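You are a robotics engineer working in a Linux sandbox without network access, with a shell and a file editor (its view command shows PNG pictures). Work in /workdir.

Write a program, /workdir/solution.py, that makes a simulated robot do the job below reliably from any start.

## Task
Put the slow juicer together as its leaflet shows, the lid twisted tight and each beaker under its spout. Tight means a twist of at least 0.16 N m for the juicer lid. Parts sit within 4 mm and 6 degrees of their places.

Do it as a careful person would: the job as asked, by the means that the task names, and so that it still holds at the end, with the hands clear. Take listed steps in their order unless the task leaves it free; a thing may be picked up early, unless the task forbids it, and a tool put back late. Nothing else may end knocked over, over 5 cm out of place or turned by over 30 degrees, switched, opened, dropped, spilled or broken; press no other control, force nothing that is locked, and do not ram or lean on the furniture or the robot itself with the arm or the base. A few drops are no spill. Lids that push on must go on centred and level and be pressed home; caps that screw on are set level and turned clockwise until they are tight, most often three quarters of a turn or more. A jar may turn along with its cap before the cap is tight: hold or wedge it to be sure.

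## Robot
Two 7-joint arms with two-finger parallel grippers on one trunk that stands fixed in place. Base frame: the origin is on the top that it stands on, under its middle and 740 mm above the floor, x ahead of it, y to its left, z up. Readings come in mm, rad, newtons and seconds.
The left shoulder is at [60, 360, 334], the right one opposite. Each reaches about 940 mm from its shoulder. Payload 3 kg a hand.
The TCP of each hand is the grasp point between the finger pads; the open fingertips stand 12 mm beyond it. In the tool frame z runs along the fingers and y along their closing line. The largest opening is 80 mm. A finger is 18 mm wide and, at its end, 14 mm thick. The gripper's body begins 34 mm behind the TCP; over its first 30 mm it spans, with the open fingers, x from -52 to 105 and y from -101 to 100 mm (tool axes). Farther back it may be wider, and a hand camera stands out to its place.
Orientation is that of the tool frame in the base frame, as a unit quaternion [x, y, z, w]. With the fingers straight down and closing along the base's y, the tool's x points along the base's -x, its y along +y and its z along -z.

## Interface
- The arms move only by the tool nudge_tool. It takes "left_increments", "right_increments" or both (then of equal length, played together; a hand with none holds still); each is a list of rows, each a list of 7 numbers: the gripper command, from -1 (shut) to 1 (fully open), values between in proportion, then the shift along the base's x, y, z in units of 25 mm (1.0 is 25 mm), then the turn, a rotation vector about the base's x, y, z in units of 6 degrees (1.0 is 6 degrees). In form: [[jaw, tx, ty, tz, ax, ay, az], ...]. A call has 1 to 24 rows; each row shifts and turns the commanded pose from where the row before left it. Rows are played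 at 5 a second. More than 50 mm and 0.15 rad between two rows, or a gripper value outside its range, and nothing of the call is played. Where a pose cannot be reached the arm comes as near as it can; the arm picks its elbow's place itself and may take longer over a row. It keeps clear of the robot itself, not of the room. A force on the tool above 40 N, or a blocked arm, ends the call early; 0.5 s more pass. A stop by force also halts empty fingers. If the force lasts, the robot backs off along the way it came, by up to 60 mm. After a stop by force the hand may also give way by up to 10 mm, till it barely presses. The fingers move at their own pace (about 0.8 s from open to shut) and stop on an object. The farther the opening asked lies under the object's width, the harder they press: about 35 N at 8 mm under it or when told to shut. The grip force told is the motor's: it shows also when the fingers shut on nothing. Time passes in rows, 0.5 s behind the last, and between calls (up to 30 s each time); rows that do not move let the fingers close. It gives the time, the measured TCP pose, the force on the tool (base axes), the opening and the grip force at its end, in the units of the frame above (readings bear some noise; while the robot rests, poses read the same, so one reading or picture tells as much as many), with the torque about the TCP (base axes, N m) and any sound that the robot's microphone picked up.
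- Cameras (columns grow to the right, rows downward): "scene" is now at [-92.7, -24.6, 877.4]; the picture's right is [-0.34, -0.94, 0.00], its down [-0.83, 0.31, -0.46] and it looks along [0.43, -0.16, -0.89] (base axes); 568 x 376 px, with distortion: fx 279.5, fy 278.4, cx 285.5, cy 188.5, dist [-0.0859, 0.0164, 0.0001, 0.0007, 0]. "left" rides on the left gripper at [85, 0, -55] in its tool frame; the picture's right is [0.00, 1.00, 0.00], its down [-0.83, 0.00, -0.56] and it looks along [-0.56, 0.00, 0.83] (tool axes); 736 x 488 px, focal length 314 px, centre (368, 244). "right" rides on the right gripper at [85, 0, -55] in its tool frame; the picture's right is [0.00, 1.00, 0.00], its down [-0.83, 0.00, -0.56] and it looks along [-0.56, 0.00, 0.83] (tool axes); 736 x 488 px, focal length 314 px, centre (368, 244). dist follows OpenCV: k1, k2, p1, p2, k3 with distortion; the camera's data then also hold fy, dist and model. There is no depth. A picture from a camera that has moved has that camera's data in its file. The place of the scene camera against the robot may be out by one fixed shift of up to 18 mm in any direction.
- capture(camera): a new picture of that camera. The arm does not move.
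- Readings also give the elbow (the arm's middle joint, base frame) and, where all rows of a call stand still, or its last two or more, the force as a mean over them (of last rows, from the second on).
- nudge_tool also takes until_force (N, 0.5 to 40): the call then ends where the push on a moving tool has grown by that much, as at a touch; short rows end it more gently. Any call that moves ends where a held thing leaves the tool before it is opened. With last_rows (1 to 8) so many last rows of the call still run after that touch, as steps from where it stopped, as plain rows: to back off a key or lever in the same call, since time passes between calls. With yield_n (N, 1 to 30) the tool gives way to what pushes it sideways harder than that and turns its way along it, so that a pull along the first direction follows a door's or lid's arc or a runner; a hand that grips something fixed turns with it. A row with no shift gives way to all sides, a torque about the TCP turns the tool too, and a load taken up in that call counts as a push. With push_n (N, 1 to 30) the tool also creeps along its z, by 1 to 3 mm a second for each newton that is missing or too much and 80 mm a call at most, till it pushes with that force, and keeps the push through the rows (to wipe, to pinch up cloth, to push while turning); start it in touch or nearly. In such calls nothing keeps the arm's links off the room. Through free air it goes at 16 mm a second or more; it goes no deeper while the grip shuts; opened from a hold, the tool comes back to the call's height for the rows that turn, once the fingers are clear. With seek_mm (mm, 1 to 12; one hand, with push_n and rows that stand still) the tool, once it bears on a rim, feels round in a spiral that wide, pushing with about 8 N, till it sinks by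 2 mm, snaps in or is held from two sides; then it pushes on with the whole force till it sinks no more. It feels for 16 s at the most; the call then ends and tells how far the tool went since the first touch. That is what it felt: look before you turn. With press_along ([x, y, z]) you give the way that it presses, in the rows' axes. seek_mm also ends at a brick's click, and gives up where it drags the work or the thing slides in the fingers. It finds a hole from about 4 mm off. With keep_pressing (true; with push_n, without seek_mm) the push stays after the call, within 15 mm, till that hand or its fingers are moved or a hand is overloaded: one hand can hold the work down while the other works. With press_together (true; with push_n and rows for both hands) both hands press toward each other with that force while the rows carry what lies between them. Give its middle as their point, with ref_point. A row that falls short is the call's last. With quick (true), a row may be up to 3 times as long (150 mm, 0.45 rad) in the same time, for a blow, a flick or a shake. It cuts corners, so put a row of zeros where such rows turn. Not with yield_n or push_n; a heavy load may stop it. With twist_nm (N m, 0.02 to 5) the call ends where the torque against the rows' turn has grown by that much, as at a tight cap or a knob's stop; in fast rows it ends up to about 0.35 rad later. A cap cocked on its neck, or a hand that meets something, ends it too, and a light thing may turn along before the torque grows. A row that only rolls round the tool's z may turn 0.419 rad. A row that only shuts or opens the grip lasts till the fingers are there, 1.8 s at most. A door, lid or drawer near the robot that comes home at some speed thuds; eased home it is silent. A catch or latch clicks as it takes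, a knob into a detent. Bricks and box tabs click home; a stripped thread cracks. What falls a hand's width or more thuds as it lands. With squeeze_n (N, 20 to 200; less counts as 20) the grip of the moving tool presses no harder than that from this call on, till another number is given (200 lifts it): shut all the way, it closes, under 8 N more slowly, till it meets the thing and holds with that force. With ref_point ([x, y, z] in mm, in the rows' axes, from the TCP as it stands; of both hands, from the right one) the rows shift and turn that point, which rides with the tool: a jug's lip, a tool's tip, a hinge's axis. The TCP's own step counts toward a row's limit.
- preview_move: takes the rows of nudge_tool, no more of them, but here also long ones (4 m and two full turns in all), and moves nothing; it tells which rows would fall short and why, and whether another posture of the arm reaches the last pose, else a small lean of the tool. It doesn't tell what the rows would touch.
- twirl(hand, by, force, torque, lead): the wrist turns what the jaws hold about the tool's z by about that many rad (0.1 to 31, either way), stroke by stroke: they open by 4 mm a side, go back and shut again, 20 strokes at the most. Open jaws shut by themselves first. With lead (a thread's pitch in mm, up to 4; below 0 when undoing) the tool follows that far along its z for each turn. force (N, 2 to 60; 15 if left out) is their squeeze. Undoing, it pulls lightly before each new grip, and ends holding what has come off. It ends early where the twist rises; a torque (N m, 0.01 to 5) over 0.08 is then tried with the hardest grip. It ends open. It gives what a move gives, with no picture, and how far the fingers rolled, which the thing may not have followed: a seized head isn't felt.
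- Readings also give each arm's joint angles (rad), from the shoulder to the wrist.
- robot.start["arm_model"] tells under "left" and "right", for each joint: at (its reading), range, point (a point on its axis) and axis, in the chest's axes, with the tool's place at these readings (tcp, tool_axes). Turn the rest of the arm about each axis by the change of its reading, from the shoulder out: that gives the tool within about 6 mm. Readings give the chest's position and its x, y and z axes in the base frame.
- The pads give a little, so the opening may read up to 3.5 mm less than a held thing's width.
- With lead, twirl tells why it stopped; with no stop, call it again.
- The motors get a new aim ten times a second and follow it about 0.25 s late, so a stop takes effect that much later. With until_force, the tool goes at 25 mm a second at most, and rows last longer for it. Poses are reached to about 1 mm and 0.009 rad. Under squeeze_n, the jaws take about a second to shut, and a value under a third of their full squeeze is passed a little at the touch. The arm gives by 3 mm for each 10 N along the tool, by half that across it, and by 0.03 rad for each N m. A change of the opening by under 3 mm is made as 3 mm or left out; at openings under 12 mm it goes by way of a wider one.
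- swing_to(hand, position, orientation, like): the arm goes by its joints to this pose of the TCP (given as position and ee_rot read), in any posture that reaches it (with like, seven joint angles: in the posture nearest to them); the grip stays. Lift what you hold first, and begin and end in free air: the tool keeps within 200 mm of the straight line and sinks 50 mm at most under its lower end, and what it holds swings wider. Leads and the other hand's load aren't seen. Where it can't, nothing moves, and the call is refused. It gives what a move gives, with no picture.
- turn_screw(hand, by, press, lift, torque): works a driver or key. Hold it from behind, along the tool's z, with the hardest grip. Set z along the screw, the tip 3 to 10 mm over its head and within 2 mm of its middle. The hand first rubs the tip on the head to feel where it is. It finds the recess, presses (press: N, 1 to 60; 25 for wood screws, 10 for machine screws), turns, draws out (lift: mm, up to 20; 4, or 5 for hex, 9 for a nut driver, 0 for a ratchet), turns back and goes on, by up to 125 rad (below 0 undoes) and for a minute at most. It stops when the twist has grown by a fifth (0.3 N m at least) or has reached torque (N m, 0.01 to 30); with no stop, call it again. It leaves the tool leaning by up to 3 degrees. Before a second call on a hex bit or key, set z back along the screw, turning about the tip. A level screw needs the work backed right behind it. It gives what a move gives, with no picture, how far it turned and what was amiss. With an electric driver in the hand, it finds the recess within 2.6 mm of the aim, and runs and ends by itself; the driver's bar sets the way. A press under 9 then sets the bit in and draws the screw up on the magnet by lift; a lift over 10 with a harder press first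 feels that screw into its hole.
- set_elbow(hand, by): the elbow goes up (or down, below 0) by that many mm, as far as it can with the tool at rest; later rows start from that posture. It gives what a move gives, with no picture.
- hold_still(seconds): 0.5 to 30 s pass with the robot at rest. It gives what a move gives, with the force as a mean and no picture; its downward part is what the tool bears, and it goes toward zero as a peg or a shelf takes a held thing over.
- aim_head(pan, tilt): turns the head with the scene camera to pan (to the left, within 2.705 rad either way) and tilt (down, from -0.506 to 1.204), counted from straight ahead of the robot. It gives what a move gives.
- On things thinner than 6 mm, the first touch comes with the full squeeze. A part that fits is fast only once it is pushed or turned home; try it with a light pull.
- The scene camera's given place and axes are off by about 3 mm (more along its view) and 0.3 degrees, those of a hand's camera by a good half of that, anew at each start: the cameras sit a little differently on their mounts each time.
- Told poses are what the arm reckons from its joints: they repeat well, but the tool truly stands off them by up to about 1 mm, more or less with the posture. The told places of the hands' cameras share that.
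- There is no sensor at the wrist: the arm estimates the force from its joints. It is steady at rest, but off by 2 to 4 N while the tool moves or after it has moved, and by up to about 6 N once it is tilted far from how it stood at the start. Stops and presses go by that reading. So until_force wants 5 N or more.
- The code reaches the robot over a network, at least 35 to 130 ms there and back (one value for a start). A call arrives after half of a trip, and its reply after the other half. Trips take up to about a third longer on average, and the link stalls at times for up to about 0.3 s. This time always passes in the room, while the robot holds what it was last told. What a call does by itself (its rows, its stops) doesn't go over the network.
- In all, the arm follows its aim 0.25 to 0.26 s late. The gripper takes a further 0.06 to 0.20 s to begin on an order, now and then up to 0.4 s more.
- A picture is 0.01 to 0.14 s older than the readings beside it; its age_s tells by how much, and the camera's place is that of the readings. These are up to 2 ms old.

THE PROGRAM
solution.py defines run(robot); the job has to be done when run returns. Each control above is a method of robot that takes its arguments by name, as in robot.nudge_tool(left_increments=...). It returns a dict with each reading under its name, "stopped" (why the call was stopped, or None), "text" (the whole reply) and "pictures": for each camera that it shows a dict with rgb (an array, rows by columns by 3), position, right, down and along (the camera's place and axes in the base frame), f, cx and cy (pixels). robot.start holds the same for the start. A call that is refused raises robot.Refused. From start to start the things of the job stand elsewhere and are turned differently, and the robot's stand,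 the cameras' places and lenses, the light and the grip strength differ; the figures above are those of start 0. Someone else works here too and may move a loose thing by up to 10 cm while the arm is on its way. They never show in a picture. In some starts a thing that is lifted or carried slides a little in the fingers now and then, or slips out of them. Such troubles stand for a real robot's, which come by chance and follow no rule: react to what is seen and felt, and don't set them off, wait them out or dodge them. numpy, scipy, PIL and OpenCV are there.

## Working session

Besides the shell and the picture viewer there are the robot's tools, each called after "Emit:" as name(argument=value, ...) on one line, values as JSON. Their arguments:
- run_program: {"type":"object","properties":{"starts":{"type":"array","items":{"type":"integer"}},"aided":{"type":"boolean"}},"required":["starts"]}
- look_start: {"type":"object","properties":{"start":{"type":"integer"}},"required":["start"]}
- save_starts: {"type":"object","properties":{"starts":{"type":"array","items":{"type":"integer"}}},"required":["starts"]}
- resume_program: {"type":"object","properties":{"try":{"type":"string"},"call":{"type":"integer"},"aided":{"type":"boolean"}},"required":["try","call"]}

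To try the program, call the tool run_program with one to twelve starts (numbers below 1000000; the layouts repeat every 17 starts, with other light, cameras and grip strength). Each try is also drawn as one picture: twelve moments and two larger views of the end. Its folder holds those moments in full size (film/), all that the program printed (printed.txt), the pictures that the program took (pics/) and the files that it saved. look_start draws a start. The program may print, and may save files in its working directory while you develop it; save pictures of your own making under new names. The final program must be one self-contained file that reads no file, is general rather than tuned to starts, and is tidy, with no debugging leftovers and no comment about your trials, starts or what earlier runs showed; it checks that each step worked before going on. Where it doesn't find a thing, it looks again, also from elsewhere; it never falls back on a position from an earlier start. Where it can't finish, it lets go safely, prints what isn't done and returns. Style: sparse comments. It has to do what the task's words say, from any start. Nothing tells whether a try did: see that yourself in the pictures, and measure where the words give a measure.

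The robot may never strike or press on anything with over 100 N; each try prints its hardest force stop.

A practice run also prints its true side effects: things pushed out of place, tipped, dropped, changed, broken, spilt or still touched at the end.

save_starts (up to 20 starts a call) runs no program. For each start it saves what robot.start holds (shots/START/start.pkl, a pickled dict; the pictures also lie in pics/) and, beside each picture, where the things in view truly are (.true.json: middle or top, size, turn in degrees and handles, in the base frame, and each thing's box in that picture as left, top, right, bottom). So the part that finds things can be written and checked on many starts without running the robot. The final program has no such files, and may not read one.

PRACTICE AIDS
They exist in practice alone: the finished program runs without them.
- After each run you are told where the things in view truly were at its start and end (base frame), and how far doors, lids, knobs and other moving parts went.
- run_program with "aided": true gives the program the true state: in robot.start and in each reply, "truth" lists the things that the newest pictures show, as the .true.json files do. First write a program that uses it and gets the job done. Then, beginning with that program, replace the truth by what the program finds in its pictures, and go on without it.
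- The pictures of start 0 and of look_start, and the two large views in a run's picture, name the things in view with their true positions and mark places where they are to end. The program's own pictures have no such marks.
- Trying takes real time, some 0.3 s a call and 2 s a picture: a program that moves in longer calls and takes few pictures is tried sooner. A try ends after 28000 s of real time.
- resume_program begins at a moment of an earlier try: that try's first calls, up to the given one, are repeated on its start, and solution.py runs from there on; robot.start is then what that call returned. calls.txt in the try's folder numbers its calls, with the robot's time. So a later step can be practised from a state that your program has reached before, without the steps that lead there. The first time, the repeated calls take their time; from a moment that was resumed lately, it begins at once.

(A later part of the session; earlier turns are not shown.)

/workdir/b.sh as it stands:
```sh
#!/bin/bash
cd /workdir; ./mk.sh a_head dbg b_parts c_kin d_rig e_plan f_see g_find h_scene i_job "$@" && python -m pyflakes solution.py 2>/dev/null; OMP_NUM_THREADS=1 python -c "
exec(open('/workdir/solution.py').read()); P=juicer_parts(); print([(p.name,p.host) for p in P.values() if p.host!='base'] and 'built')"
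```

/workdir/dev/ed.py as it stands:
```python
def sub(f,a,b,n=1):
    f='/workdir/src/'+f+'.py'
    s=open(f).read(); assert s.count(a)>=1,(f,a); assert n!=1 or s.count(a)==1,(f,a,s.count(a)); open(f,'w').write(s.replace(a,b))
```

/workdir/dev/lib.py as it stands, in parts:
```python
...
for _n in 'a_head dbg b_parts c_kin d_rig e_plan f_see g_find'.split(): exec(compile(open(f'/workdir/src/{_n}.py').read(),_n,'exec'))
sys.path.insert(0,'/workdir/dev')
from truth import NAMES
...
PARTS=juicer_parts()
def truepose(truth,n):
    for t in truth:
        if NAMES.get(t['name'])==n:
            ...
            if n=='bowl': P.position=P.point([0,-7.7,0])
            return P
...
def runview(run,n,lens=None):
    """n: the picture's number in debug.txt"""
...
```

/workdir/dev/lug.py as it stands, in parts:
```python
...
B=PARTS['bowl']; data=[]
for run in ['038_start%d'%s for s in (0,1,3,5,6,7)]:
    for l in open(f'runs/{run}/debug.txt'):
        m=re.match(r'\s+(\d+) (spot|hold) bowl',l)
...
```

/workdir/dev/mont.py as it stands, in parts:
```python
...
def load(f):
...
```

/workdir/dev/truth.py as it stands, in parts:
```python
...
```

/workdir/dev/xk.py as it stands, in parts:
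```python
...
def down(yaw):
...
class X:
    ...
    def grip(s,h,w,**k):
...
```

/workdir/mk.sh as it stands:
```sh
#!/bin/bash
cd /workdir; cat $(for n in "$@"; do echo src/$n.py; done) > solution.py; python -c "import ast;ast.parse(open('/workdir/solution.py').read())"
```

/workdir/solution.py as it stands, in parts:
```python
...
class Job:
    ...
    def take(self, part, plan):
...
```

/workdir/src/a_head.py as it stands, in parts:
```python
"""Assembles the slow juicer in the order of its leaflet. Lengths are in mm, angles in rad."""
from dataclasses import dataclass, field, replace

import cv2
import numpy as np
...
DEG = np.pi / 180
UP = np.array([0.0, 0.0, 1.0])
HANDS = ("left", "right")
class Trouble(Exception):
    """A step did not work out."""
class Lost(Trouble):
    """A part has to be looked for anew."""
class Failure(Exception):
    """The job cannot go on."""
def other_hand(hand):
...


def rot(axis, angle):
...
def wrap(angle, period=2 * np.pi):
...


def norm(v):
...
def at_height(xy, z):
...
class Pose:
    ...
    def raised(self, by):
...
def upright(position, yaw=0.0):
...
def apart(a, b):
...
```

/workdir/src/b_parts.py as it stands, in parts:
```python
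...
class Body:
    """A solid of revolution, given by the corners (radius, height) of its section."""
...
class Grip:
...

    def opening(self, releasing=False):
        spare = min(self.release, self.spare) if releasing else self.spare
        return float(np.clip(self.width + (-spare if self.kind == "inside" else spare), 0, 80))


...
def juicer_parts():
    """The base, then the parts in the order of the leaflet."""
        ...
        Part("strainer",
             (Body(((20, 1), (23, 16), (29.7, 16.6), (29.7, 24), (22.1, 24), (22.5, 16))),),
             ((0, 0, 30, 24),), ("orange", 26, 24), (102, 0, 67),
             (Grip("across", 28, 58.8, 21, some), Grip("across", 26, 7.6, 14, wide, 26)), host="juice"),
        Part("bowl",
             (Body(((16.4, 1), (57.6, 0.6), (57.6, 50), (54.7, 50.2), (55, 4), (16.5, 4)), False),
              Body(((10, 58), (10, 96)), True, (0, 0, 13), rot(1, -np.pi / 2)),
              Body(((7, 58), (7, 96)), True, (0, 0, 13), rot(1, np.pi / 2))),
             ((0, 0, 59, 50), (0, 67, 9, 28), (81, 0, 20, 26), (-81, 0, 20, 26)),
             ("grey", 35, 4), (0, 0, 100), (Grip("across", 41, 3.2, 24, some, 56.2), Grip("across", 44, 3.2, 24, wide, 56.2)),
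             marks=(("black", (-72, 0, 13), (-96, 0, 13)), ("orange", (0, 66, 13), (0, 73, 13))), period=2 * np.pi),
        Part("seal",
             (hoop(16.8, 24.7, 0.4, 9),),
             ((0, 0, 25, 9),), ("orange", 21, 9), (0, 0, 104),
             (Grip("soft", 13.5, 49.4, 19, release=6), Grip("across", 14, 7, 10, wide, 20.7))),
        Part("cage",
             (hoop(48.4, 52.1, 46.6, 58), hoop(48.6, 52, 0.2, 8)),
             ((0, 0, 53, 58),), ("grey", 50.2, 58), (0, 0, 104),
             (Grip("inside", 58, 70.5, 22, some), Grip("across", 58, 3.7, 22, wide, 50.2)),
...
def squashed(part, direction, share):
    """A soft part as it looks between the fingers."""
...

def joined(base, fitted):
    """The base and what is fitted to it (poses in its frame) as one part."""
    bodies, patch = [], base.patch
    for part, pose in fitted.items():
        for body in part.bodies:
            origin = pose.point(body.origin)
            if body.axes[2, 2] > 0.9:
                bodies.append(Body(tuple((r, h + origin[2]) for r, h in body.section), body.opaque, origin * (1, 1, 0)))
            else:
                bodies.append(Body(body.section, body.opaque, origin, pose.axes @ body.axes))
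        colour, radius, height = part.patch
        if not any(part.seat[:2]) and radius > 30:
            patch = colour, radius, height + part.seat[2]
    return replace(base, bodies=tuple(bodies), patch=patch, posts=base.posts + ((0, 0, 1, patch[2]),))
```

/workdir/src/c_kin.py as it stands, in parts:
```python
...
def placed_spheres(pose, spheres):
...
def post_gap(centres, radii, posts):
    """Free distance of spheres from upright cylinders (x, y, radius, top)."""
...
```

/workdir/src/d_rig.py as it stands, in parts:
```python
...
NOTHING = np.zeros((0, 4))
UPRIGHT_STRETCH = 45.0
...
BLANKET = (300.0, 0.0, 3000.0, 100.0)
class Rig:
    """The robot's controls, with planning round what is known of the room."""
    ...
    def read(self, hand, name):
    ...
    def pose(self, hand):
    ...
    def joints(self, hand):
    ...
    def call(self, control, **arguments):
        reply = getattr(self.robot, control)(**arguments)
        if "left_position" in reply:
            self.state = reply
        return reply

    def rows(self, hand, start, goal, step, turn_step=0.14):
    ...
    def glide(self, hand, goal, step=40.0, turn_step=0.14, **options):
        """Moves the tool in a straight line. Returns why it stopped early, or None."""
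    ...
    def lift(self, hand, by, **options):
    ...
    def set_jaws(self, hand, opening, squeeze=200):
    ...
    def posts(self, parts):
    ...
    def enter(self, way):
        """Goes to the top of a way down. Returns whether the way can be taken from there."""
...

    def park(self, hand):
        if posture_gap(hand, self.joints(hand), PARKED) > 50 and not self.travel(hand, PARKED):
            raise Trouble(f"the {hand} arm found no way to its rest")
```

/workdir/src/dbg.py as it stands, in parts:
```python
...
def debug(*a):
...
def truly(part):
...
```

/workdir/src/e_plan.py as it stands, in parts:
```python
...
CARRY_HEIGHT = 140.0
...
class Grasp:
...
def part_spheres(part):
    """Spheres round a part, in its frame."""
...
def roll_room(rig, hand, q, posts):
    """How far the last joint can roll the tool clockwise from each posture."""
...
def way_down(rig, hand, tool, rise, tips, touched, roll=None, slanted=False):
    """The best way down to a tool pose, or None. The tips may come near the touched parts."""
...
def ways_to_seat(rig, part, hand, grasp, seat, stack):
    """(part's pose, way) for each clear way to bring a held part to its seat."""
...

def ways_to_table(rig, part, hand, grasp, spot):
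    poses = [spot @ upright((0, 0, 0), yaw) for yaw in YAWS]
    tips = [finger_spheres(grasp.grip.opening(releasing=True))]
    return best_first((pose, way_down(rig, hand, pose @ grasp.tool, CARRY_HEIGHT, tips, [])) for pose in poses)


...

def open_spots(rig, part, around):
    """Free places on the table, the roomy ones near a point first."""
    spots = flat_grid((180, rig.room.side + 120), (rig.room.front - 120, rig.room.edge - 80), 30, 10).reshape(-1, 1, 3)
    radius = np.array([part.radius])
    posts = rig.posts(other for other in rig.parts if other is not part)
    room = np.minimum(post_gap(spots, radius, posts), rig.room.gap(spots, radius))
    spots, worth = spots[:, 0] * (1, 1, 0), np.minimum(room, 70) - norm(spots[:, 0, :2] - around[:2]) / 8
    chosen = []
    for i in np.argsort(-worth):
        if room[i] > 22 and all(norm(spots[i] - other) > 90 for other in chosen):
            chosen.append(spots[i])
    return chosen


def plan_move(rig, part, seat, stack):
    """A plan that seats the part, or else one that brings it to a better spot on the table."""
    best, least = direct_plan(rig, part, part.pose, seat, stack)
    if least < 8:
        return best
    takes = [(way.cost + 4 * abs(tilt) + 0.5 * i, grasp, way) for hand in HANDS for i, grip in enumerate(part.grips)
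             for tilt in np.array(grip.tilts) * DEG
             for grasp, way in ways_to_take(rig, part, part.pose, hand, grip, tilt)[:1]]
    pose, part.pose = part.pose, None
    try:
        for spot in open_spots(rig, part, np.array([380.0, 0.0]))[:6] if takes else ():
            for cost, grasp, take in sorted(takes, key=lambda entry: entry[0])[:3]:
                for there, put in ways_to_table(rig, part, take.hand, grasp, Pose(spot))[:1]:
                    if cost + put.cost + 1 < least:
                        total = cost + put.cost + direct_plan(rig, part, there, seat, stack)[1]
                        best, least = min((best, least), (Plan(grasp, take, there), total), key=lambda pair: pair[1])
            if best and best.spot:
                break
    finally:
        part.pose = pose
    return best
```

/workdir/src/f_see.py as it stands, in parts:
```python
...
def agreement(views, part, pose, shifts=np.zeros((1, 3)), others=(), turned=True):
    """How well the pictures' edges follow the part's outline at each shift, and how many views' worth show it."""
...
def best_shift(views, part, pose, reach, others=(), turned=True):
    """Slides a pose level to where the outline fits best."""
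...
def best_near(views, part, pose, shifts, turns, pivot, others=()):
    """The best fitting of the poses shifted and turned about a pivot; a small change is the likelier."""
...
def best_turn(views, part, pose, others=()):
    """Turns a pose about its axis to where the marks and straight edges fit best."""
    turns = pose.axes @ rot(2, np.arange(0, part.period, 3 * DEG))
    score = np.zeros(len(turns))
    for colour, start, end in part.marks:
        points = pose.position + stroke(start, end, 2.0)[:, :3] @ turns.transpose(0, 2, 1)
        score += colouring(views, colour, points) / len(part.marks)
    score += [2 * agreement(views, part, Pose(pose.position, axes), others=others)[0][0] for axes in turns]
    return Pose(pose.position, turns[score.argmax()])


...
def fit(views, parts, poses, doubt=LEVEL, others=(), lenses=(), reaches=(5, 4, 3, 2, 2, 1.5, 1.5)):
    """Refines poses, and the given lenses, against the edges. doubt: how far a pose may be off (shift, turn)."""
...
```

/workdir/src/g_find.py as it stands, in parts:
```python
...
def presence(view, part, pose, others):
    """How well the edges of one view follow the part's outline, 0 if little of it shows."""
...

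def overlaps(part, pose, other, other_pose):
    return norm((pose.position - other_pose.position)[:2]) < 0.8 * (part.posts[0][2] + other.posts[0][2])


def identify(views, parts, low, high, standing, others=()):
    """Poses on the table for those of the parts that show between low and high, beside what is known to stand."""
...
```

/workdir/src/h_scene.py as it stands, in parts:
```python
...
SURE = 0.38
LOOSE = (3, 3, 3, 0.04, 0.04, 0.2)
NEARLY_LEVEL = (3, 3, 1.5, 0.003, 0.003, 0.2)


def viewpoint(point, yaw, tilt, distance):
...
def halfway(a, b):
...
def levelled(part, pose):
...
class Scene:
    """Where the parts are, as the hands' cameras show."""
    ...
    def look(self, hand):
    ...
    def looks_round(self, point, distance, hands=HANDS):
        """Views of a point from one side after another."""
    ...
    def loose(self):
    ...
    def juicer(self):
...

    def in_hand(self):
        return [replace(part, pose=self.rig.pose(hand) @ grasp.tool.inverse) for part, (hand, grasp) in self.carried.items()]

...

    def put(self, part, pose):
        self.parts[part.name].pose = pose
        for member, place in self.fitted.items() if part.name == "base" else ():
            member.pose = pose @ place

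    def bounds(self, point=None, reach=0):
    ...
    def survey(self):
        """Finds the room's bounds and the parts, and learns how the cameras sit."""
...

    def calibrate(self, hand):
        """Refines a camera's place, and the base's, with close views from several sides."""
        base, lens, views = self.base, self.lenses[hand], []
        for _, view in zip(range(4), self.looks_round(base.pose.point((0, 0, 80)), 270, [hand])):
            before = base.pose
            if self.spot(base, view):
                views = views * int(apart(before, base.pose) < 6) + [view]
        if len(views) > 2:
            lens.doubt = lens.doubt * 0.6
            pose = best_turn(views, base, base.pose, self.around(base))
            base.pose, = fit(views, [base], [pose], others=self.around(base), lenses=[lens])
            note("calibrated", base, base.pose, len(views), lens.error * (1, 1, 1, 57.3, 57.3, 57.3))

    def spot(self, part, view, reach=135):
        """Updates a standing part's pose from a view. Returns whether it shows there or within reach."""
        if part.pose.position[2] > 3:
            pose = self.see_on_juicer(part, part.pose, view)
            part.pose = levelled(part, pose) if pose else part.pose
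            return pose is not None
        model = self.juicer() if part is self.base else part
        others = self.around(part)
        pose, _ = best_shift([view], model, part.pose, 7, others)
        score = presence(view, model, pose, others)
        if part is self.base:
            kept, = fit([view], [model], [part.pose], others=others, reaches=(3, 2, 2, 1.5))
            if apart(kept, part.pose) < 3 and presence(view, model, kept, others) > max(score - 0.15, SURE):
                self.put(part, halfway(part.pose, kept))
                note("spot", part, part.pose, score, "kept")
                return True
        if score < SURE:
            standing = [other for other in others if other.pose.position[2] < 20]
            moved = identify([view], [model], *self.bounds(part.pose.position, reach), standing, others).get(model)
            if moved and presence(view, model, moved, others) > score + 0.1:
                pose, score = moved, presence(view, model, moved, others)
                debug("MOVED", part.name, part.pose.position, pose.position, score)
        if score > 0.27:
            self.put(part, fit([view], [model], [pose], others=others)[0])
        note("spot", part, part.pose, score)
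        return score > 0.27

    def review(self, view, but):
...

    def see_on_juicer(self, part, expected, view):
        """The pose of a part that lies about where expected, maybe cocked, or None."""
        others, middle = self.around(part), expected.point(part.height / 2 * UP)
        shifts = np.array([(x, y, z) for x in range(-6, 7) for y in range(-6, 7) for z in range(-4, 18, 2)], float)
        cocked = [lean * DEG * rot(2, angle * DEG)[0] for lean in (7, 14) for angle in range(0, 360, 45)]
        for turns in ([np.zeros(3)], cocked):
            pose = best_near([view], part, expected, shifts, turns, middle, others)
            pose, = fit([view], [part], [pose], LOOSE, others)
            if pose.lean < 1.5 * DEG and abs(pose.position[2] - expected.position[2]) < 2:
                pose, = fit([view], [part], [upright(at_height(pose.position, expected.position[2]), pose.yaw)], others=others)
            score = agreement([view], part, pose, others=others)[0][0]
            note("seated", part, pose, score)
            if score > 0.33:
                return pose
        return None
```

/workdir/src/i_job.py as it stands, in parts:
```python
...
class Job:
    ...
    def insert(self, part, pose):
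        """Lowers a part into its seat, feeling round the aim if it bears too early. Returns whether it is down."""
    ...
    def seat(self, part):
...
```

```bash
cd /workdir && sed -n 88,99p runs/038_start0/debug.txt | cut -c1-140; cat > dev/t_absent.py <<'EOF'
import sys; sys.path.insert(0,'/workdir/dev')
from lib import *
import re
exec(open('/workdir/src/h_scene.py').read())
note=lambda tag,part,pose,*m: OUT.append(m[0])
names=list(PARTS)[1:]; R={}
for run in ['038_start%d'%s for s in (0,1,3,5)]+['029_start%d'%s for s in (2,4)]:
    last={}
    for l in open(f'runs/{run}/debug.txt'):
        m=re.match(r'\s+(\d+) seated (\w+) .* (0\.\d+)$',l.strip('\n'))
        if m: last[m[2]]=int(m[1]),float(m[3])
    for i,n in enumerate(names[:-1]):
        v=runview(run,last[n][0]); 
        if not v.truth: continue
        P=juicer_parts(); base=P['base']; base.pose=truepose(v.truth,'base')
        if base.pose is None: continue
        sc=Scene(None,P)
        for k in names[:i+1]: sc.fitted[P[k]]=upright(P[k].seat)
        sc.put(base,base.pose); nx=P[names[i+1]]; OUT=[]
        sc.see_on_juicer(nx,base.pose@upright(nx.seat),v)
        R.setdefault(nx.name,[[],[]])[0].append(round(max(OUT),2)); R.setdefault(n,[[],[]])[1].append(last[n][1])
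for k,v in R.items(): print(k,'absent',[float(x) for x in v[0]],'present',v[1])
EOF
python dev/t_absent.py
```

```text
  52 spot base err [ 0.2 -0.1  0. ] yaw 0.2 0.39 kept
  52 seated bowl err [-0.8 -0.7  0. ] yaw 0.3 0.5
PLACE bowl [-0.4  0.2 -0. ] 0.0 0.1 True ('truly', array([-1. ,  1.3,  0. ]), 0.0)
PLAN seal left 1 -15.0 1.05 [  0.   0. 140.] [420.  46.   0.] 338.3
  53 spot seal err [-1.   0.6 -0.5] 0.96
  54 spot seal err [-1.1 -0.1 -0.5] 0.93
stopped on the way down [ 0.2 -0.3  2.3] stopped in row 6 (left hand): the force on the tool changed by as much as was as
  55 spot seal err [-1.1  0.2 -0.5] 0.78
  56 spot seal err [-1.   0.2 -0.5] 0.79
closed across 7 9.8
  57 hold seal err [-0.8  0.3 -0.3] 0.67 [-1.8  1.8  0.1]
  58 hold seal err [-1.2 -0.6 -0.4] tilt 2 lean 2.21 0.65 [-1.7 -0.1 -0.7]
pulp absent [0.3, 0.39, 0.0, 0.12, 0.14, 0.17] present [0.7, 0.69, 0.69, 0.68, 0.77, 0.68]
juice absent [] present [0.65, 0.64, 0.62, 0.61, 0.64, 0.65]
strainer absent [0.11, 0.35, 0.39, 0.06, 0.38, 0.17] present [0.68, 0.72, 0.73, 0.7, 0.7, 0.71]
bowl absent [0.19, 0.17, 0.29, 0.14, 0.17, 0.14] present [0.5, 0.51, 0.5, 0.55, 0.51, 0.51]
seal absent [0.2, 0.19, 0.18, 0.19, 0.23, 0.22] present [0.76, 0.78, 0.76, 0.75, 0.79, 0.78]
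cage absent [0.29, 0.24, 0.28, 0.23, 0.21, 0.22] present [0.61, 0.6, 0.54, 0.57, 0.62, 0.59]
sieve absent [0.35, 0.38, 0.36, 0.34, 0.38, 0.35] present [0.57, 0.53, 0.53, 0.5, 0.56, 0.56]
auger absent [0.07, 0.11, 0.11, 0.05, 0.1, 0.12] present [0.57, 0.54, 0.5, 0.62, 0.61, 0.59]
lid absent [0.21, 0.19, 0.17, 0.2, 0.18, 0.2] present [0.57, 0.63, 0.53, 0.61, 0.6, 0.62]
hopper absent [0.19, 0.14, 0.18, 0.11, 0.18, 0.16] present [0.68, 0.64, 0.6, 0.65, 0.69, 0.7]
pusher absent [0.14, 0.14, 0.21, 0.1, 0.25, 0.24] present []
```

```bash
cd /workdir && cp -r src /tmp/src_038 && cat > /tmp/e1.py <<'EOF'
exec(open('/workdir/dev/ed.py').read())
# lug
sub('b_parts','''             marks=(("black", (-72, 0, 13), (-96, 0, 13)), ("orange", (0, 66, 13), (0, 73, 13))), period=2 * np.pi),''',
'''             lines=tuple(line for x in (4, -4) for line in (((x, 58, 29.7), (x, 73, 29.7)), ((x, 73, 1), (x, 73, 29.7)))),
             marks=(("black", (-72, 0, 13), (-96, 0, 13)), ("orange", (0, 64, 25), (0, 73, 25))), period=2 * np.pi),''')
sub('b_parts','(0, 67, 9, 28)','(0, 67, 9, 30)')
sub('b_parts','''def joined(base, fitted):''','''def opaque(part):
    return replace(part, bodies=tuple(replace(body, opaque=True) for body in part.bodies))


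def bulk(part):
    """A part as the full cylinders that cover it."""
    return replace(part, bodies=tuple(Body(((0, 0), (r, 0), (r, top), (0, top)), True, (x, y, 0))
                                      for x, y, r, top in part.posts))


def joined(base, fitted):''')
sub('b_parts','''    def opening(self, releasing=False):''','''    def fits(self, opening):
        return abs(opening - self.width) < min(4.0, self.width * 0.6)

    def opening(self, releasing=False):''')
# turn prior
sub('f_see','''    turns = pose.axes @ rot(2, np.arange(0, part.period, 3 * DEG))
    score = np.zeros(len(turns))
''','''    angles = np.arange(0, part.period, 3 * DEG)
    turns = pose.axes @ rot(2, angles)
    score = 0.08 * np.cos(pose.yaw + angles - part.pose.yaw) if part.pose else np.zeros(len(turns))
''')
sub('g_find','''def overlaps(''','''def belied(views, part, pose, others):
    """Whether a view that should show the part plainly does not."""
    return any(agreement([view], part, pose, others=others)[1] > 0.5 and presence(view, part, pose, others) < 0.2
               for view in views)


def overlaps(''')
sub('d_rig','''            self.state = reply
''','''            self.state = reply
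            debug_stop(control, arguments, reply)
''')
sub('d_rig','''    def park(self, hand):''','''    def rise_clear(self, hand):
        """Raises a hand straight up, till it and its load are over what stands round them."""
        tool = self.pose(hand)
        lowest = min([tool.position[2] - 15, *(tool.point(self.load[hand][:, :3])[:, 2] - self.load[hand][:, 3])])
        tops = [top for x, y, radius, top in self.posts(self.parts) if norm(tool.position[:2] - (x, y)) < radius + 110]
        rise = max(tops + [BLANKET[3]]) + 25 - lowest
        if rise > 10:
            self.lift(hand, rise, step=15)

    def park(self, hand):''')
sub('e_plan','''def ways_to_table(rig, part, hand, grasp, spot):
    poses''','''def ways_to_table(rig, part, hand, grasp, spot, above=0.0):
    poses''')
sub('e_plan','''way_down(rig, hand, pose @ grasp.tool, CARRY_HEIGHT, tips, [])) for pose in poses)''','''way_down(rig, hand, pose.raised(above) @ grasp.tool, CARRY_HEIGHT, tips, []))
                      for pose in poses)''')
s=open('/workdir/src/h_scene.py').read()
a=s.index('    def in_hand(self):'); b=s.index('    def put(self, part, pose):')
s=s[:a]+'''    def model(self, part):
        return self.juicer() if part is self.base else part

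    def in_hand(self):
        return [replace(opaque(part), pose=self.rig.pose(hand) @ grasp.tool.inverse)
                for part, (hand, grasp) in self.carried.items()]

    def around(self, part):
        """What else stands on the table or is held."""
        standing = self.loose() + ([self.juicer()] if self.base.pose else [])
        return [other for other in standing + self.in_hand() if other.name != part.name]

'''+s[b:]
a=s.index('    def calibrate(self, hand):'); b=s.index('    def see_on_juicer(')
s=s[:a]+'''    def calibrate(self, hand):
        """Refines a camera's place, and the base's, with close views from several sides."""
        base, lens, views = self.base, self.lenses[hand], []
        height = max(part.seat[2] + part.height for part in self.fitted) - 54
        for view in islice(self.looks_round(base.pose.point(height * UP), 270, [hand]), 4):
            before = base.pose
            if self.spot(base, view):
                views = views * int(apart(before, base.pose) < 6) + [view]
        if len(views) > 2:
            lens.doubt = lens.doubt * 0.6
            model, others = self.juicer(), self.around(base)
            self.put(base, fit(views, [model], [best_turn(views, model, base.pose, others)], others=others, lenses=[lens])[0])
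            note("calibrated", base, base.pose, len(views), lens.error * (1, 1, 1, 57.3, 57.3, 57.3))

    def base_stays(self, view):
        """Whether a view agrees with the base's known pose, which it then refines."""
        model, others, known = self.juicer(), self.around(self.base), self.base.pose
        if agreement([view], model, known, others=others)[1] < 0.2:
            debug("base hardly shows")
            return True
        pose, = fit([view], [model], [known], STEADY, others, reaches=(3, 2, 2, 1.5))
        stays = apart(pose, known) < 3 and presence(view, model, pose, others) > 0.27
        if stays and apart(pose, known) < 2:
            self.put(self.base, halfway(known, pose))
        note("stays", self.base, self.base.pose, presence(view, model, pose, others), apart(pose, known), stays)
        return stays

    def follow_base(self, hand):
        """Measures the base anew. Returns whether it is where it was."""
        before = self.base.pose
        if not self.spot(self.base, self.look(hand)):
            self.find(self.base, before.position, [hand])
        self.calibrate(hand)
        return apart(before, self.base.pose) < 3 and abs(wrap(before.yaw - self.base.pose.yaw)) < 2 * DEG

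    def search(self, views, part, low, high):
        """The pose of a part on the table between low and high, away from all else that is known, or None."""
        model, others = self.model(part), self.around(part)
        members = self.fitted if part is self.base else [part]
        known = [other for other in self.parts.values() if other.pose and other not in members] + self.in_hand()
        standing = [other for other in others if other.pose.position[2] < 20]
        pose = identify(views, [model], low, high, standing, [bulk(other) for other in known]).get(model)
        return pose if pose and not belied(views, model, pose, others) else None

    def spot(self, part, view, reach=135):
        """Updates a standing part's pose from a view. Returns whether it shows there or within reach."""
        if part.pose.position[2] > 3:
            pose = self.see_on_juicer(part, part.pose, view)
            part.pose = levelled(part, pose) if pose else part.pose
            return pose is not None
        model, others = self.model(part), self.around(part)
        pose, _ = best_shift([view], model, part.pose, 7, others)
        score = presence(view, model, pose, others)
        if score < SURE:
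            moved = self.search([view], part, *self.bounds(part.pose.position, reach))
            if moved and presence(view, model, moved, others) > score + 0.1:
                pose, score = moved, presence(view, model, moved, others)
                debug("MOVED", part.name, part.pose.position, pose.position, score)
        if score > 0.27:
            self.put(part, fit([view], [model], [pose], others=others)[0])
        note("spot", part, part.pose, score)
        return score > 0.27

    def review(self, view, but):
        """Follows other things in plain view that have been moved."""
        for part in self.loose() + [self.base]:
            model, others = self.model(part), self.around(part)
            if part not in but and agreement([view], model, part.pose, others=others)[1] > 0.7:
                if presence(view, model, best_shift([view], model, part.pose, 7, others)[0], others) < 0.2:
                    self.spot(part, view)

    def find(self, part, near=None, hands=HANDS):
        """Looks for a part round a point, then over the whole table."""
        low, high = self.bounds()
        points = [] if near is None else [at_height(near, 30)]
        points += [np.array([x, y, 30]) for x in (110, 560, 330) for y in np.linspace(low[1] + 150, high[1] - 130, 4)]
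        for point in points:
            views = []
            for view in islice(self.looks_round(point, 400, hands), 3):
                views.append(view)
                pose = len(views) > 1 and self.search(views, part, low, high)
                if pose:
                    self.put(part, fit(views, [self.model(part)], [pose], others=self.around(part))[0])
                    note("found", part, part.pose)
                    return
        raise Failure(f"the {part.name} is nowhere to be seen")

    def see_hold(self, part, view):
        """Measures how a carried part sits in the fingers. Returns whether it shows there."""
        hand, grasp = self.carried[part]
        tool = self.rig.pose(hand)
        expected = tool @ grasp.tool.inverse
        model = part
        if grasp.grip.kind == "soft":
            model = squashed(part, grasp.tool.axes[:, 1], self.rig.read(hand, "opening") / grasp.grip.width)
        across, closing = tool.axes[:, 0] * (1, 1, 0), tool.axes[:, 1]
        for reach, swing in ((6, 15), (14, 45)):
            shifts = np.array([a * across + c * closing - down * UP
                               for a in range(-reach, reach + 1) for c in (-1, 0, 1) for down in range(-2, 16)])
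            turns = [angle * DEG * closing for angle in range(-swing, swing + 1, 3)]
            pose = best_near([view], model, expected, shifts, turns, tool.position)
            pose, = fit([view], [model], [pose], LOOSE, reaches=(8, 6, 4, 3, 2, 2))
            if np.arccos(min(pose.axes[:, 2] @ expected.axes[:, 2], 1)) < 1.3 * DEG:
                middle = part.height / 2 * UP
                level = Pose(pose.point(middle) - expected.axes @ middle, expected.axes)
                pose, = fit([view], [model], [level], NEARLY_LEVEL)
            score = agreement([view], model, pose)[0][0]
            note("hold", part, pose, score, pose.position - expected.position)
            if score > (0.22 if swing < 20 else 0.3):
                self.carried[part] = hand, Grasp(grasp.grip, pose.inverse @ tool)
                self.rig.load[hand] = placed_spheres(tool.inverse @ pose, part_spheres(part))
                return True
        return False

'''+s[b:]
s=s.replace('def see_on_juicer(self, part, expected, view):','def see_on_juicer(self, part, expected, view, least=0.33):').replace('if score > 0.33:','if score > least:')
s=s.replace('NEARLY_LEVEL = (3, 3, 1.5, 0.003, 0.003, 0.2)\n','NEARLY_LEVEL = (3, 3, 1.5, 0.003, 0.003, 0.2)\nSTEADY = (0.5, 0.5, 0.01, 1e-4, 1e-4, 0.01)\n')
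open('/workdir/src/h_scene.py','w').write(s)
sub('a_head','from dataclasses import dataclass, field, replace\n','from dataclasses import dataclass, field, replace\nfrom itertools import islice\n')
open('/workdir/src/dbg.py','a').write('''

def debug_stop(control, arguments, reply):
    if reply.get("stopped") and "as much as was as" not in reply["stopped"]:
        debug("STOP", control, {k: v for k, v in arguments.items() if "incr" not in k}, [v[0] for k, v in arguments.items() if "incr" in k], reply["stopped"][:200], reply["time"])
''')
EOF
python /tmp/e1.py; grep -n "spot(\|find(" src/h_scene.py | head -20
```

```text
108:                self.find(part)
118:            if self.spot(base, view):
142:        if not self.spot(self.base, self.look(hand)):
143:            self.find(self.base, before.position, [hand])
156:    def spot(self, part, view, reach=135):
181:                    self.spot(part, view)
183:    def find(self, part, near=None, hands=HANDS):
```

```bash
cd /workdir && cat > src/i_job.py <<'EOF'


# ---------------------------------------------------------------- the job

TOUCH = 6.0
SQUEEZE = 25.0
# How far above its seat a part may stay while held: the squashed seal, the lid till turned, the hopper on the fingertips.
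PROUD = {"seal": 9.0, "lid": 6.5, "hopper": 9.0}
AUGER_WINDOW = 9.5 * DEG
TIGHT = 0.3


class Job:
    def __init__(self, robot):
        self.parts = juicer_parts()
        self.base = self.parts["base"]
        self.rig = Rig(robot, list(self.parts.values()))
        self.scene = Scene(self.rig, self.parts)
        self.tight = False

    def seat_of(self, part):
        """Where a part belongs, about centred on its host."""
        host = self.parts[part.host]
        off = (self.scene.fitted[host].position - host.seat) * (0.7, 0.7, 0)
        return self.base.pose @ upright(part.seat + off)

    def held_pose(self, part):
        hand, grasp = self.scene.carried[part]
        return self.rig.pose(hand) @ grasp.tool.inverse

    def close(self, hand, grip):
        """Takes hold. Returns whether the fingers meet the part."""
        if grip.kind == "soft":
            self.rig.set_jaws(hand, grip.width - 8)
            debug("closed", grip.kind, grip.width, self.rig.read(hand, "opening"), self.rig.read(hand, "grasp_force"))
            return self.rig.read(hand, "grasp_force") > 0.5
        opening = self.rig.set_jaws(hand, 0, SQUEEZE) if grip.kind == "across" else self.rig.set_jaws(hand, grip.width + 9)
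        debug("closed", grip.kind, grip.width, opening)
        return grip.fits(opening)

    def check_place(self, part, planned, hand):
        """Looks whether a part still stands where its grip was planned, and returns the view."""
        scene = self.scene
        view = scene.look(hand)
        if agreement([view], part, part.pose, others=scene.around(part))[1] > 0.25 and not scene.spot(part, view):
            raise Lost("it is not where it was seen")
        if apart(part.pose, planned) > 10 or abs(wrap(part.pose.yaw - planned.yaw)) > 12 * DEG:
            raise Trouble("it has been moved")
        return view

    def rise(self, way):
        self.rig.glide(way.hand, way.tool.raised(UPRIGHT_STRETCH), step=10)
        self.rig.glide(way.hand, Pose(way.tool.position + way.offset, way.tool.axes), step=25)

    def grip(self, part, plan):
        rig, scene, way, grasp = self.rig, self.scene, plan.take, plan.grasp
        hand, planned = way.hand, part.pose
        rig.park(other_hand(hand))
        rig.set_jaws(hand, grasp.grip.opening())
        if not rig.enter(way):
            raise Trouble("the arm found no way to it")
        neighbours = [(other.name, other.pose) for other in scene.around(part)]
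        scene.review(self.check_place(part, planned, hand), [part])
        if any(apart(self.parts[name].pose, pose) > 10 for name, pose in neighbours):
            raise Trouble("something near it has been moved")
        try:
            for height in (UPRIGHT_STRETCH, 0):
                for _ in range(2):
                    way.tool = part.pose @ grasp.tool
                    stopped = rig.glide(hand, way.tool.raised(height), step=8, until_force=TOUCH)
                    if not stopped or apart(rig.pose(hand), way.tool.raised(height)) < 2:
                        break
                    debug("stopped on the way down", rig.pose(hand).position - way.tool.position)
                    self.check_place(part, planned, hand)
                if apart(rig.pose(hand), way.tool.raised(height)) > 3:
                    rig.failed.append(way)
                    raise Trouble("the hand was stopped on its way down")
                if height:
                    self.check_place(part, planned, hand)
            if not scene.stands(part, scene.look(hand)):
                self.check_place(part, planned, hand)
            if not self.close(hand, grasp.grip):
                rig.set_jaws(hand, grasp.grip.opening())
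                rig.failed.append(way)
                raise Trouble("the fingers did not get hold of it")
        except Trouble:
            if rig.pose(hand).position[2] < way.tool.position[2] + UPRIGHT_STRETCH + 5:
                self.rise(way)
            raise
        scene.carried[part] = hand, Grasp(grasp.grip, part.pose.inverse @ rig.pose(hand))
        rig.load[hand] = placed_spheres(rig.pose(hand).inverse @ part.pose, part_spheres(part))
        part.pose = None

    def check_hold(self, part):
        """Looks at a carried part, and returns the view."""
        hand, grasp = self.scene.carried[part]
        view = self.scene.look(hand)
        felt = grasp.grip.fits(self.rig.read(hand, "opening"))
        held = self.scene.see_hold(part, view) if grasp.grip.kind == "soft" else felt
        if not held:
            debug("SLIP", part.name, self.rig.read(hand, "opening"), self.rig.read(hand, "grasp_force"), self.held_pose(part).position, truly(part))
            self.put_out_of_hand(part, upright(at_height(self.held_pose(part).position, 0)))
            raise Lost("it slipped out of the fingers")
        if grasp.grip.kind != "soft":
            self.scene.see_hold(part, view)
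        return view

    def put_out_of_hand(self, part, pose):
        hand, _ = self.scene.carried.pop(part)
        self.rig.load[hand] = NOTHING
        part.pose = pose

    def bring(self, part, pose, **options):
        hand, grasp = self.scene.carried[part]
        return self.rig.glide(hand, pose @ grasp.tool, **options)

    def centre(self, part, pose):
        """Takes out what is left of the tool's level error."""
        hand, _ = self.scene.carried[part]
        for _ in range(2):
            error = (pose.position - self.held_pose(part).position) * (1, 1, 0)
            if 0.25 < norm(error) < 4:
                self.rig.glide(hand, Pose(self.rig.aim[hand].position + error, self.rig.aim[hand].axes), until_force=TOUCH)

    def lower(self, part, pose):
        """Lowers a part till it bears. Returns how far it then stands above the pose."""
        hand, _ = self.scene.carried[part]
        stopped = self.rig.lift(hand, pose.position[2] - 3 - self.held_pose(part).position[2], step=4, until_force=TOUCH)
        debug("lowered", part.name, self.held_pose(part).position - pose.position, self.rig.read(hand, "force"), bool(stopped))
        return self.held_pose(part).position[2] - pose.position[2]

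    def let_go(self, part, rise):
        hand, grasp = self.scene.carried[part]
        pose = self.held_pose(part)
        self.rig.lift(hand, 0.7)
        self.rig.set_jaws(hand, grasp.grip.opening(releasing=True))
        self.put_out_of_hand(part, upright(pose.position, pose.yaw * bool(part.period)))
        self.rig.lift(hand, rise, step=15)

    def set_aside(self, part, spots=()):
        """Puts a carried part down on one of the spots, or else on any open one."""
        rig, scene = self.rig, self.scene
        for spot in [*spots, *map(Pose, open_spots(rig, part)[:8])]:
            hand, grasp = scene.carried[part]
            ways = ways_to_table(rig, part, hand, grasp, spot, 3) or ways_to_table(rig, part, hand, grasp, spot, 10)
            pose, way = next((pair for pair in ways[:2] if rig.enter(pair[1])), (None, None))
            if not way:
                continue
            scene.review(self.check_hold(part), [])
            if post_gap(spot.position[None], np.array([part.radius]), rig.posts(rig.parts)) < 8:
                continue
            self.bring(part, pose.raised(20), step=8, until_force=TOUCH)
            if self.lower(part, pose) < 11:
                self.let_go(part, CARRY_HEIGHT)
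                part.pose = upright(at_height(part.pose.position, 0), part.pose.yaw)
                return
            self.bring(part, pose.raised(CARRY_HEIGHT), step=20)
        raise Trouble("there is no place to put it down")

    def hover(self, part):
        """Brings a carried part centred over its seat. Returns its pose in the seat, and the height of the way's top."""
        rig, scene = self.rig, self.scene
        hand, _ = scene.carried[part]
        confirmed = False
        for _ in range(4):
            seat = self.seat_of(part)
            ways = ways_to_seat(rig, part, hand, scene.carried[part][1], seat, list(scene.fitted))[:3]
            pose, way = next((pair for pair in ways if rig.enter(pair[1])), (None, None))
            if not way:
                raise Trouble("the arm found no way to its seat")
            turn, top = seat.inverse @ pose, way.offset[2]
            tops = [post[3] for post in rig.posts(scene.fitted) if norm(post[:2] - seat.position[:2]) < post[2] + part.posts[0][2]]
            for height in (top, min(max(tops) - seat.position[2] + 14, top)):
                if height < top - 1:
                    self.bring(part, pose.raised(height), step=8, until_force=TOUCH)
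                if not (scene.base_stays(self.check_hold(part)) or confirmed):
                    break
                pose = self.seat_of(part) @ turn
            else:
                self.bring(part, pose.raised(height), step=4, until_force=TOUCH)
                self.centre(part, pose)
                return pose, top
            rig.lift(hand, seat.position[2] + top - self.held_pose(part).position[2], step=20)
            confirmed = scene.follow_base(hand)
        raise Trouble("the base does not stay where it is seen")

    def insert(self, part, pose):
        """Lowers a part into its seat, feeling round the aim if it bears too early. Returns whether it is down."""
        hand, grasp = self.scene.carried[part]
        changes = [upright((0, 0, 0), angle * DEG) for angle in (2.5, -2.5) if part.name == "bowl"]
        if grasp.grip.kind != "soft":
            changes += [upright(1.5 * rot(2, angle * DEG)[0]) for angle in (0, 180, 90, 270)]
        for change in changes:
            if self.lower(part, pose) < PROUD.get(part.name, 2.5):
                return True
            self.rig.lift(hand, 4)
            aim = (pose @ change).raised(self.held_pose(part).position[2] - pose.position[2])
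            self.bring(part, aim, until_force=TOUCH)
            self.centre(part, aim)
        return self.lower(part, pose) < PROUD.get(part.name, 2.5)

    def mesh_auger(self, part, pose):
        """Tries turns till the auger drops over the shaft, then centres it in its play. Returns whether it is down."""
        hand, _ = self.scene.carried[part]

        def drops(angle):
            turned = pose @ upright((0, 0, 0), -angle)
            self.rig.lift(hand, pose.position[2] + 18 - self.held_pose(part).position[2], step=8)
            self.bring(part, turned.raised(18))
            self.centre(part, turned)
            return self.lower(part, turned) < 4

        self.bring(part, pose.raised(18), step=8, until_force=TOUCH)
        angles = np.array([10, 25, 40, 55, 70]) * DEG
        results = [drops(angles[0])]
        for angle in angles[1:]:
            results.append(drops(angle))
            if results[-1] != results[0]:
                break
        else:
            return results[0]
        low, high = angle - 15 * DEG, angle
        for _ in range(2):
            middle = (low + high) / 2
            low, high = (middle, high) if drops(middle) == results[0] else (low, middle)
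        return drops((low + high) / 2 + (-AUGER_WINDOW if results[0] else AUGER_WINDOW))

    def roll(self, hand, angle, **options):
        tool = self.rig.aim[hand]
        self.rig.glide(hand, Pose(tool.position, rot(2, angle) @ tool.axes), **options)

    def tighten(self, part):
        """Turns the lid clockwise under a light push till its twist rises; a lid that binds too high is turned back."""
        rig = self.rig
        hand, grasp = self.scene.carried[part]
        turned, stroke_, firm, free = 0.0, 0.0, 0, [0.0]

        def height():
            return self.held_pose(part).position[2] - self.seat_of(part).position[2]

        while firm < 2 and turned < 4 * np.pi:
            step = (8 if firm or height() < 2 else 20) * DEG
            posts = rig.posts(other for other in rig.parts if other not in self.scene.fitted)
            if roll_room(rig, hand, rig.joints(hand)[None], posts)[0] < step:
                rig.lift(hand, 1)
                rig.set_jaws(hand, grasp.grip.opening(releasing=True))
                self.roll(hand, min(stroke_, 2.0), turn_step=0.3)
                rig.lift(hand, -1)
                stroke_ = max(stroke_ - 2.0, 0)
                if not self.close(hand, grasp.grip):
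                    return
            self.roll(hand, -step, turn_step=0.07, push_n=5, press_along=[0, 0, -1])
            turned, stroke_ = turned + step, stroke_ + step
            twist = rig.read(hand, "torque")[2]
            debug("twist", turned / DEG, twist, height(), rig.read(hand, "force"), rig.pose(hand).position)
            firm = firm + 1 if twist - np.median(free) > TIGHT else 0
            free += [] if firm else [twist]
        self.tight = firm == 2 and height() < 2.5
        if not self.tight:
            self.roll(hand, stroke_, turn_step=0.1, push_n=2, press_along=[0, 0, -1])

    def seat(self, part):
        """Brings a carried part into its seat. Returns how far the hand has to rise from there."""
        hand, _ = self.scene.carried[part]
        for _ in range(3):
            pose, top = self.hover(part)
            if self.mesh_auger(part, pose) if part.name == "auger" else self.insert(part, pose):
                return top
            self.rig.lift(hand, pose.position[2] + top - self.held_pose(part).position[2], step=10)
        raise Trouble("it does not go into its seat")

    def judge(self, part, view, tolerance, least=0.33):
        """Measures a part on the juicer and counts it as fitted if it sits right. Returns whether it shows there."""
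        seen = self.scene.see_on_juicer(part, self.seat_of(part), view, least)
        if seen:
            part.pose, place = levelled(part, seen), self.base.pose.inverse @ seen
            turn = wrap(place.yaw, part.period) if part.period else 0
            debug("PLACE", part.name, place.position - part.seat, place.lean / DEG, turn / DEG, self.tight, truly(part))
            sits = norm(place.position - part.seat) < tolerance and max(place.lean, abs(turn)) < 1.4 * tolerance * DEG
            if sits and (self.tight or part.name != "lid"):
                self.scene.fitted[part] = place
        return seen is not None

    def finish(self, part, rise, tolerance):
        """Tightens the lid, lets go of a seated part and checks it."""
        hand, _ = self.scene.carried[part]
        if part.name == "lid":
            self.tighten(part)
        self.let_go(part, min(rise, 70))
        view = self.scene.look(hand)
        self.rig.lift(hand, max(rise - 70, 0))
        if not self.scene.base_stays(view):
            self.scene.follow_base(hand)
        if not self.judge(part, view, tolerance):
            raise Lost("it is not seen in its seat")
        if part not in self.scene.fitted:
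            raise Trouble("it does not sit right")

    def recover(self, part, tolerance):
        """Looks for a part in its seat, if it was last known near there, and else on the table."""
        seat = self.seat_of(part)
        if norm((part.pose.position - seat.position)[:2]) < 80:
            for view in islice(self.scene.looks_round(seat.point(part.height * UP), 230), 2):
                if self.judge(part, view, tolerance, least=0.44):
                    return
        self.scene.find(part, part.pose.position)

    def move(self, part, tolerance):
        """Takes a part to its seat, or to a spot from which it can be brought there."""
        rig, seat = self.rig, self.seat_of(part)
        plan = plan_move(rig, part, seat, list(self.scene.fitted))
        if not plan:
            raise Lost("no grip on it is clear")
        debug("PLAN", part.name, plan.take.hand, part.grips.index(plan.grasp.grip), np.arcsin(plan.grasp.tool.axes[2, 0]) / DEG, plan.take.cost, plan.take.offset, plan.spot and plan.spot.position, rig.state["time"])
        on_thread = part.name == "lid" and apart(part.pose, seat) < 4.5
        self.grip(part, plan)
        if on_thread:
            return self.finish(part, plan.take.offset[2], tolerance)
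        self.rise(plan.take)
        self.check_hold(part)
        if plan.spot:
            return self.set_aside(part, [plan.spot])
        self.finish(part, self.seat(part), tolerance)

    def install(self, part):
        lost = False
        for attempt in range(12):
            tolerance = 2.8 if attempt < 5 else 4.0
            try:
                if part in self.scene.carried:
                    self.set_aside(part)
                elif lost:
                    self.recover(part, tolerance)
                else:
                    self.move(part, tolerance)
                lost = False
            except Trouble as trouble:
                print(f"{part.name}: {trouble}")
                debug("TROUBLE", part.name, trouble)
                lost = isinstance(trouble, Lost)
                for hand in HANDS:
                    self.rig.rise_clear(hand)
            if part in self.scene.fitted:
                return
        raise Failure(f"the {part.name} could not be put in its place")

    def inspect(self):
        """The parts on the outside that no longer show in their seats."""
        scene = self.scene
        doubtful = [self.parts[name] for name in ("pulp", "strainer", "lid", "hopper", "pusher")]
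        for view in islice(scene.looks_round(self.base.pose.point(170 * UP), 330), 4):
            doubtful = [part for part in doubtful if not scene.stands(part, view, blind=False)]
            debug("inspect", [part.name for part in doubtful])
            if not doubtful:
                break
        return doubtful

    def withdraw(self):
        """Puts down whatever is still held, and takes both arms to their rest."""
        for part in list(self.scene.carried):
            with suppress(Trouble):
                self.set_aside(part)
            if part in self.scene.carried:
                self.lower(part, Pose(np.zeros(3)))
                self.let_go(part, CARRY_HEIGHT)
        for hand in HANDS:
            with suppress(Trouble):
                self.rig.rise_clear(hand)
                self.rig.park(hand)

    def run(self):
        doubtful = []
        try:
            self.scene.survey()
            for part in list(self.parts.values())[1:]:
                self.install(part)
            doubtful = self.inspect()
        except (Trouble, Failure) as trouble:
            print(f"stopped: {trouble}")
        self.withdraw()
        missing = [part.name for part in self.parts.values() if part not in self.scene.fitted or part in doubtful]
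        print("not in place: " + ", ".join(missing) if missing else "the juicer is assembled")


def run(robot):
    Job(robot).run()
EOF
cat > /tmp/e2.py <<'EOF'
exec(open('/workdir/dev/ed.py').read())
sub('a_head','from dataclasses import','from contextlib import suppress\nfrom dataclasses import')
sub('e_plan','def open_spots(rig, part, around):\n    """Free places on the table, the roomy ones near a point first."""','def open_spots(rig, part):\n    """Free places on the table, the roomy ones that both hands reach first."""')
sub('e_plan','norm(spots[:, 0, :2] - around[:2]) / 8','norm(spots[:, 0, :2] - (380, 0)) / 8')
sub('e_plan','open_spots(rig, part, np.array([380.0, 0.0]))','open_spots(rig, part)')
sub('h_scene','''    def review(self, view, but):''','''    def stands(self, part, view, blind=True):
        """Whether a view shows a part at its known pose; blind, if it shows too little of that place to tell."""
        others = self.around(part)
        if part in self.fitted:
            others = [other for other in self.fitted if other is not part]
        if agreement([view], part, part.pose, others=others)[1] < 0.25:
            return blind
        pose, _ = best_shift([view], part, part.pose, 2.5, others)
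        note("stands", part, pose, presence(view, part, pose, others))
        return presence(view, part, pose, others) > 0.25

    def review(self, view, but):''')
EOF
python /tmp/e2.py; ./b.sh
```

```text
built
```

```bash
cd /workdir && for r in 038_start0 038_start1 038_start3 038_start5 029_start2 029_start4; do grep "^twist" runs/$r/debug.txt | awk '{printf "%d:%s/%s ", $2,$3,$4} END{print ""}'; done; cat > /tmp/e3.py <<'EOF'
exec(open('/workdir/dev/ed.py').read())
sub('i_job','''        turned, stroke_, firm, free = 0.0, 0.0, 0, [0.0]

        def height():
            return self.held_pose(part).position[2] - self.seat_of(part).position[2]
''','''        turned, rolled, firm, free = 0.0, 0.0, 0, [0.0]
        down = max(self.seat_of(part).position[2], self.held_pose(part).position[2] - LID_TRAVEL)

        def height():
            return self.held_pose(part).position[2] - down
''')
sub('i_job','stroke_','rolled',0)
sub('i_job','TIGHT = 0.3\n','LID_TRAVEL = 5.0\nTIGHT = 0.3\n')
sub('i_job','height() < 2.5','height() < 3')
sub('i_job','''            except Trouble as trouble:
                print(f"{part.name}: {trouble}")''','''            except (Trouble, self.rig.robot.Refused) as trouble:
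                print(f"{part.name}: {trouble}")''')
EOF
python /tmp/e3.py; ./b.sh
```

```text
20:0.09/0.4 40:0.03/0.9 60:0.03/1.4 80:-0.11/1.7 100:-0.07/2.2 120:-0.1/2.5 140:-0.01/2.9 160:-0.03/3.5 168:0.04/3.7 176:0.3/3.8 184:0.32/4.0 
20:-0.21/0.4 40:-0.13/0.8 60:-0.31/1.3 80:0.02/1.9 100:-0.16/2.4 120:-0.22/2.7 140:-0.08/3.2 148:-0.01/3.3 156:-0.3/3.4 164:-0.09/3.6 172:0.1/3.8 180:0.04/4.1 188:0.22/4.3 196:0.23/4.5 
20:-0.05/0.5 40:-0.06/1.0 60:0.02/1.2 80:-0.01/1.7 100:0.1/2.2 120:-0.2/2.7 140:-0.16/3.1 148:-0.1/3.3 156:0.17/3.5 164:0.12/3.6 172:0.2/3.8 180:0.18/4.0 188:0.23/4.5 196:0.45/4.8 204:0.54/4.9 
20:0.02/0.4 40:-0.02/0.6 60:0.06/1.1 80:0.14/1.4 100:0.03/1.9 120:0.01/2.3 140:0.02/2.7 160:0.12/3.1 168:0.2/3.4 176:0.4/3.3 184:0.27/3.5 192:0.79/3.6 200:0.66/3.6 
20:0.0/0.5 40:-0.18/0.6 60:0.02/1.1 80:-0.13/1.8 100:-0.06/2.3 120:-0.04/2.8 140:0.0/3.3 148:-0.12/3.1 156:0.08/3.3 164:0.11/3.5 172:0.15/3.8 180:0.05/3.9 188:0.33/4.0 196:0.67/4.3 
20:-0.01/0.4 40:0.0/0.9 60:0.0/1.3 80:-0.07/1.8 100:-0.05/2.0 120:-0.1/2.5 140:-0.03/3.0 160:-0.02/3.4 168:0.25/3.5 176:0.27/3.8 184:0.15/4.0 192:0.07/4.6 200:0.38/4.7 208:0.53/4.6 
built
```

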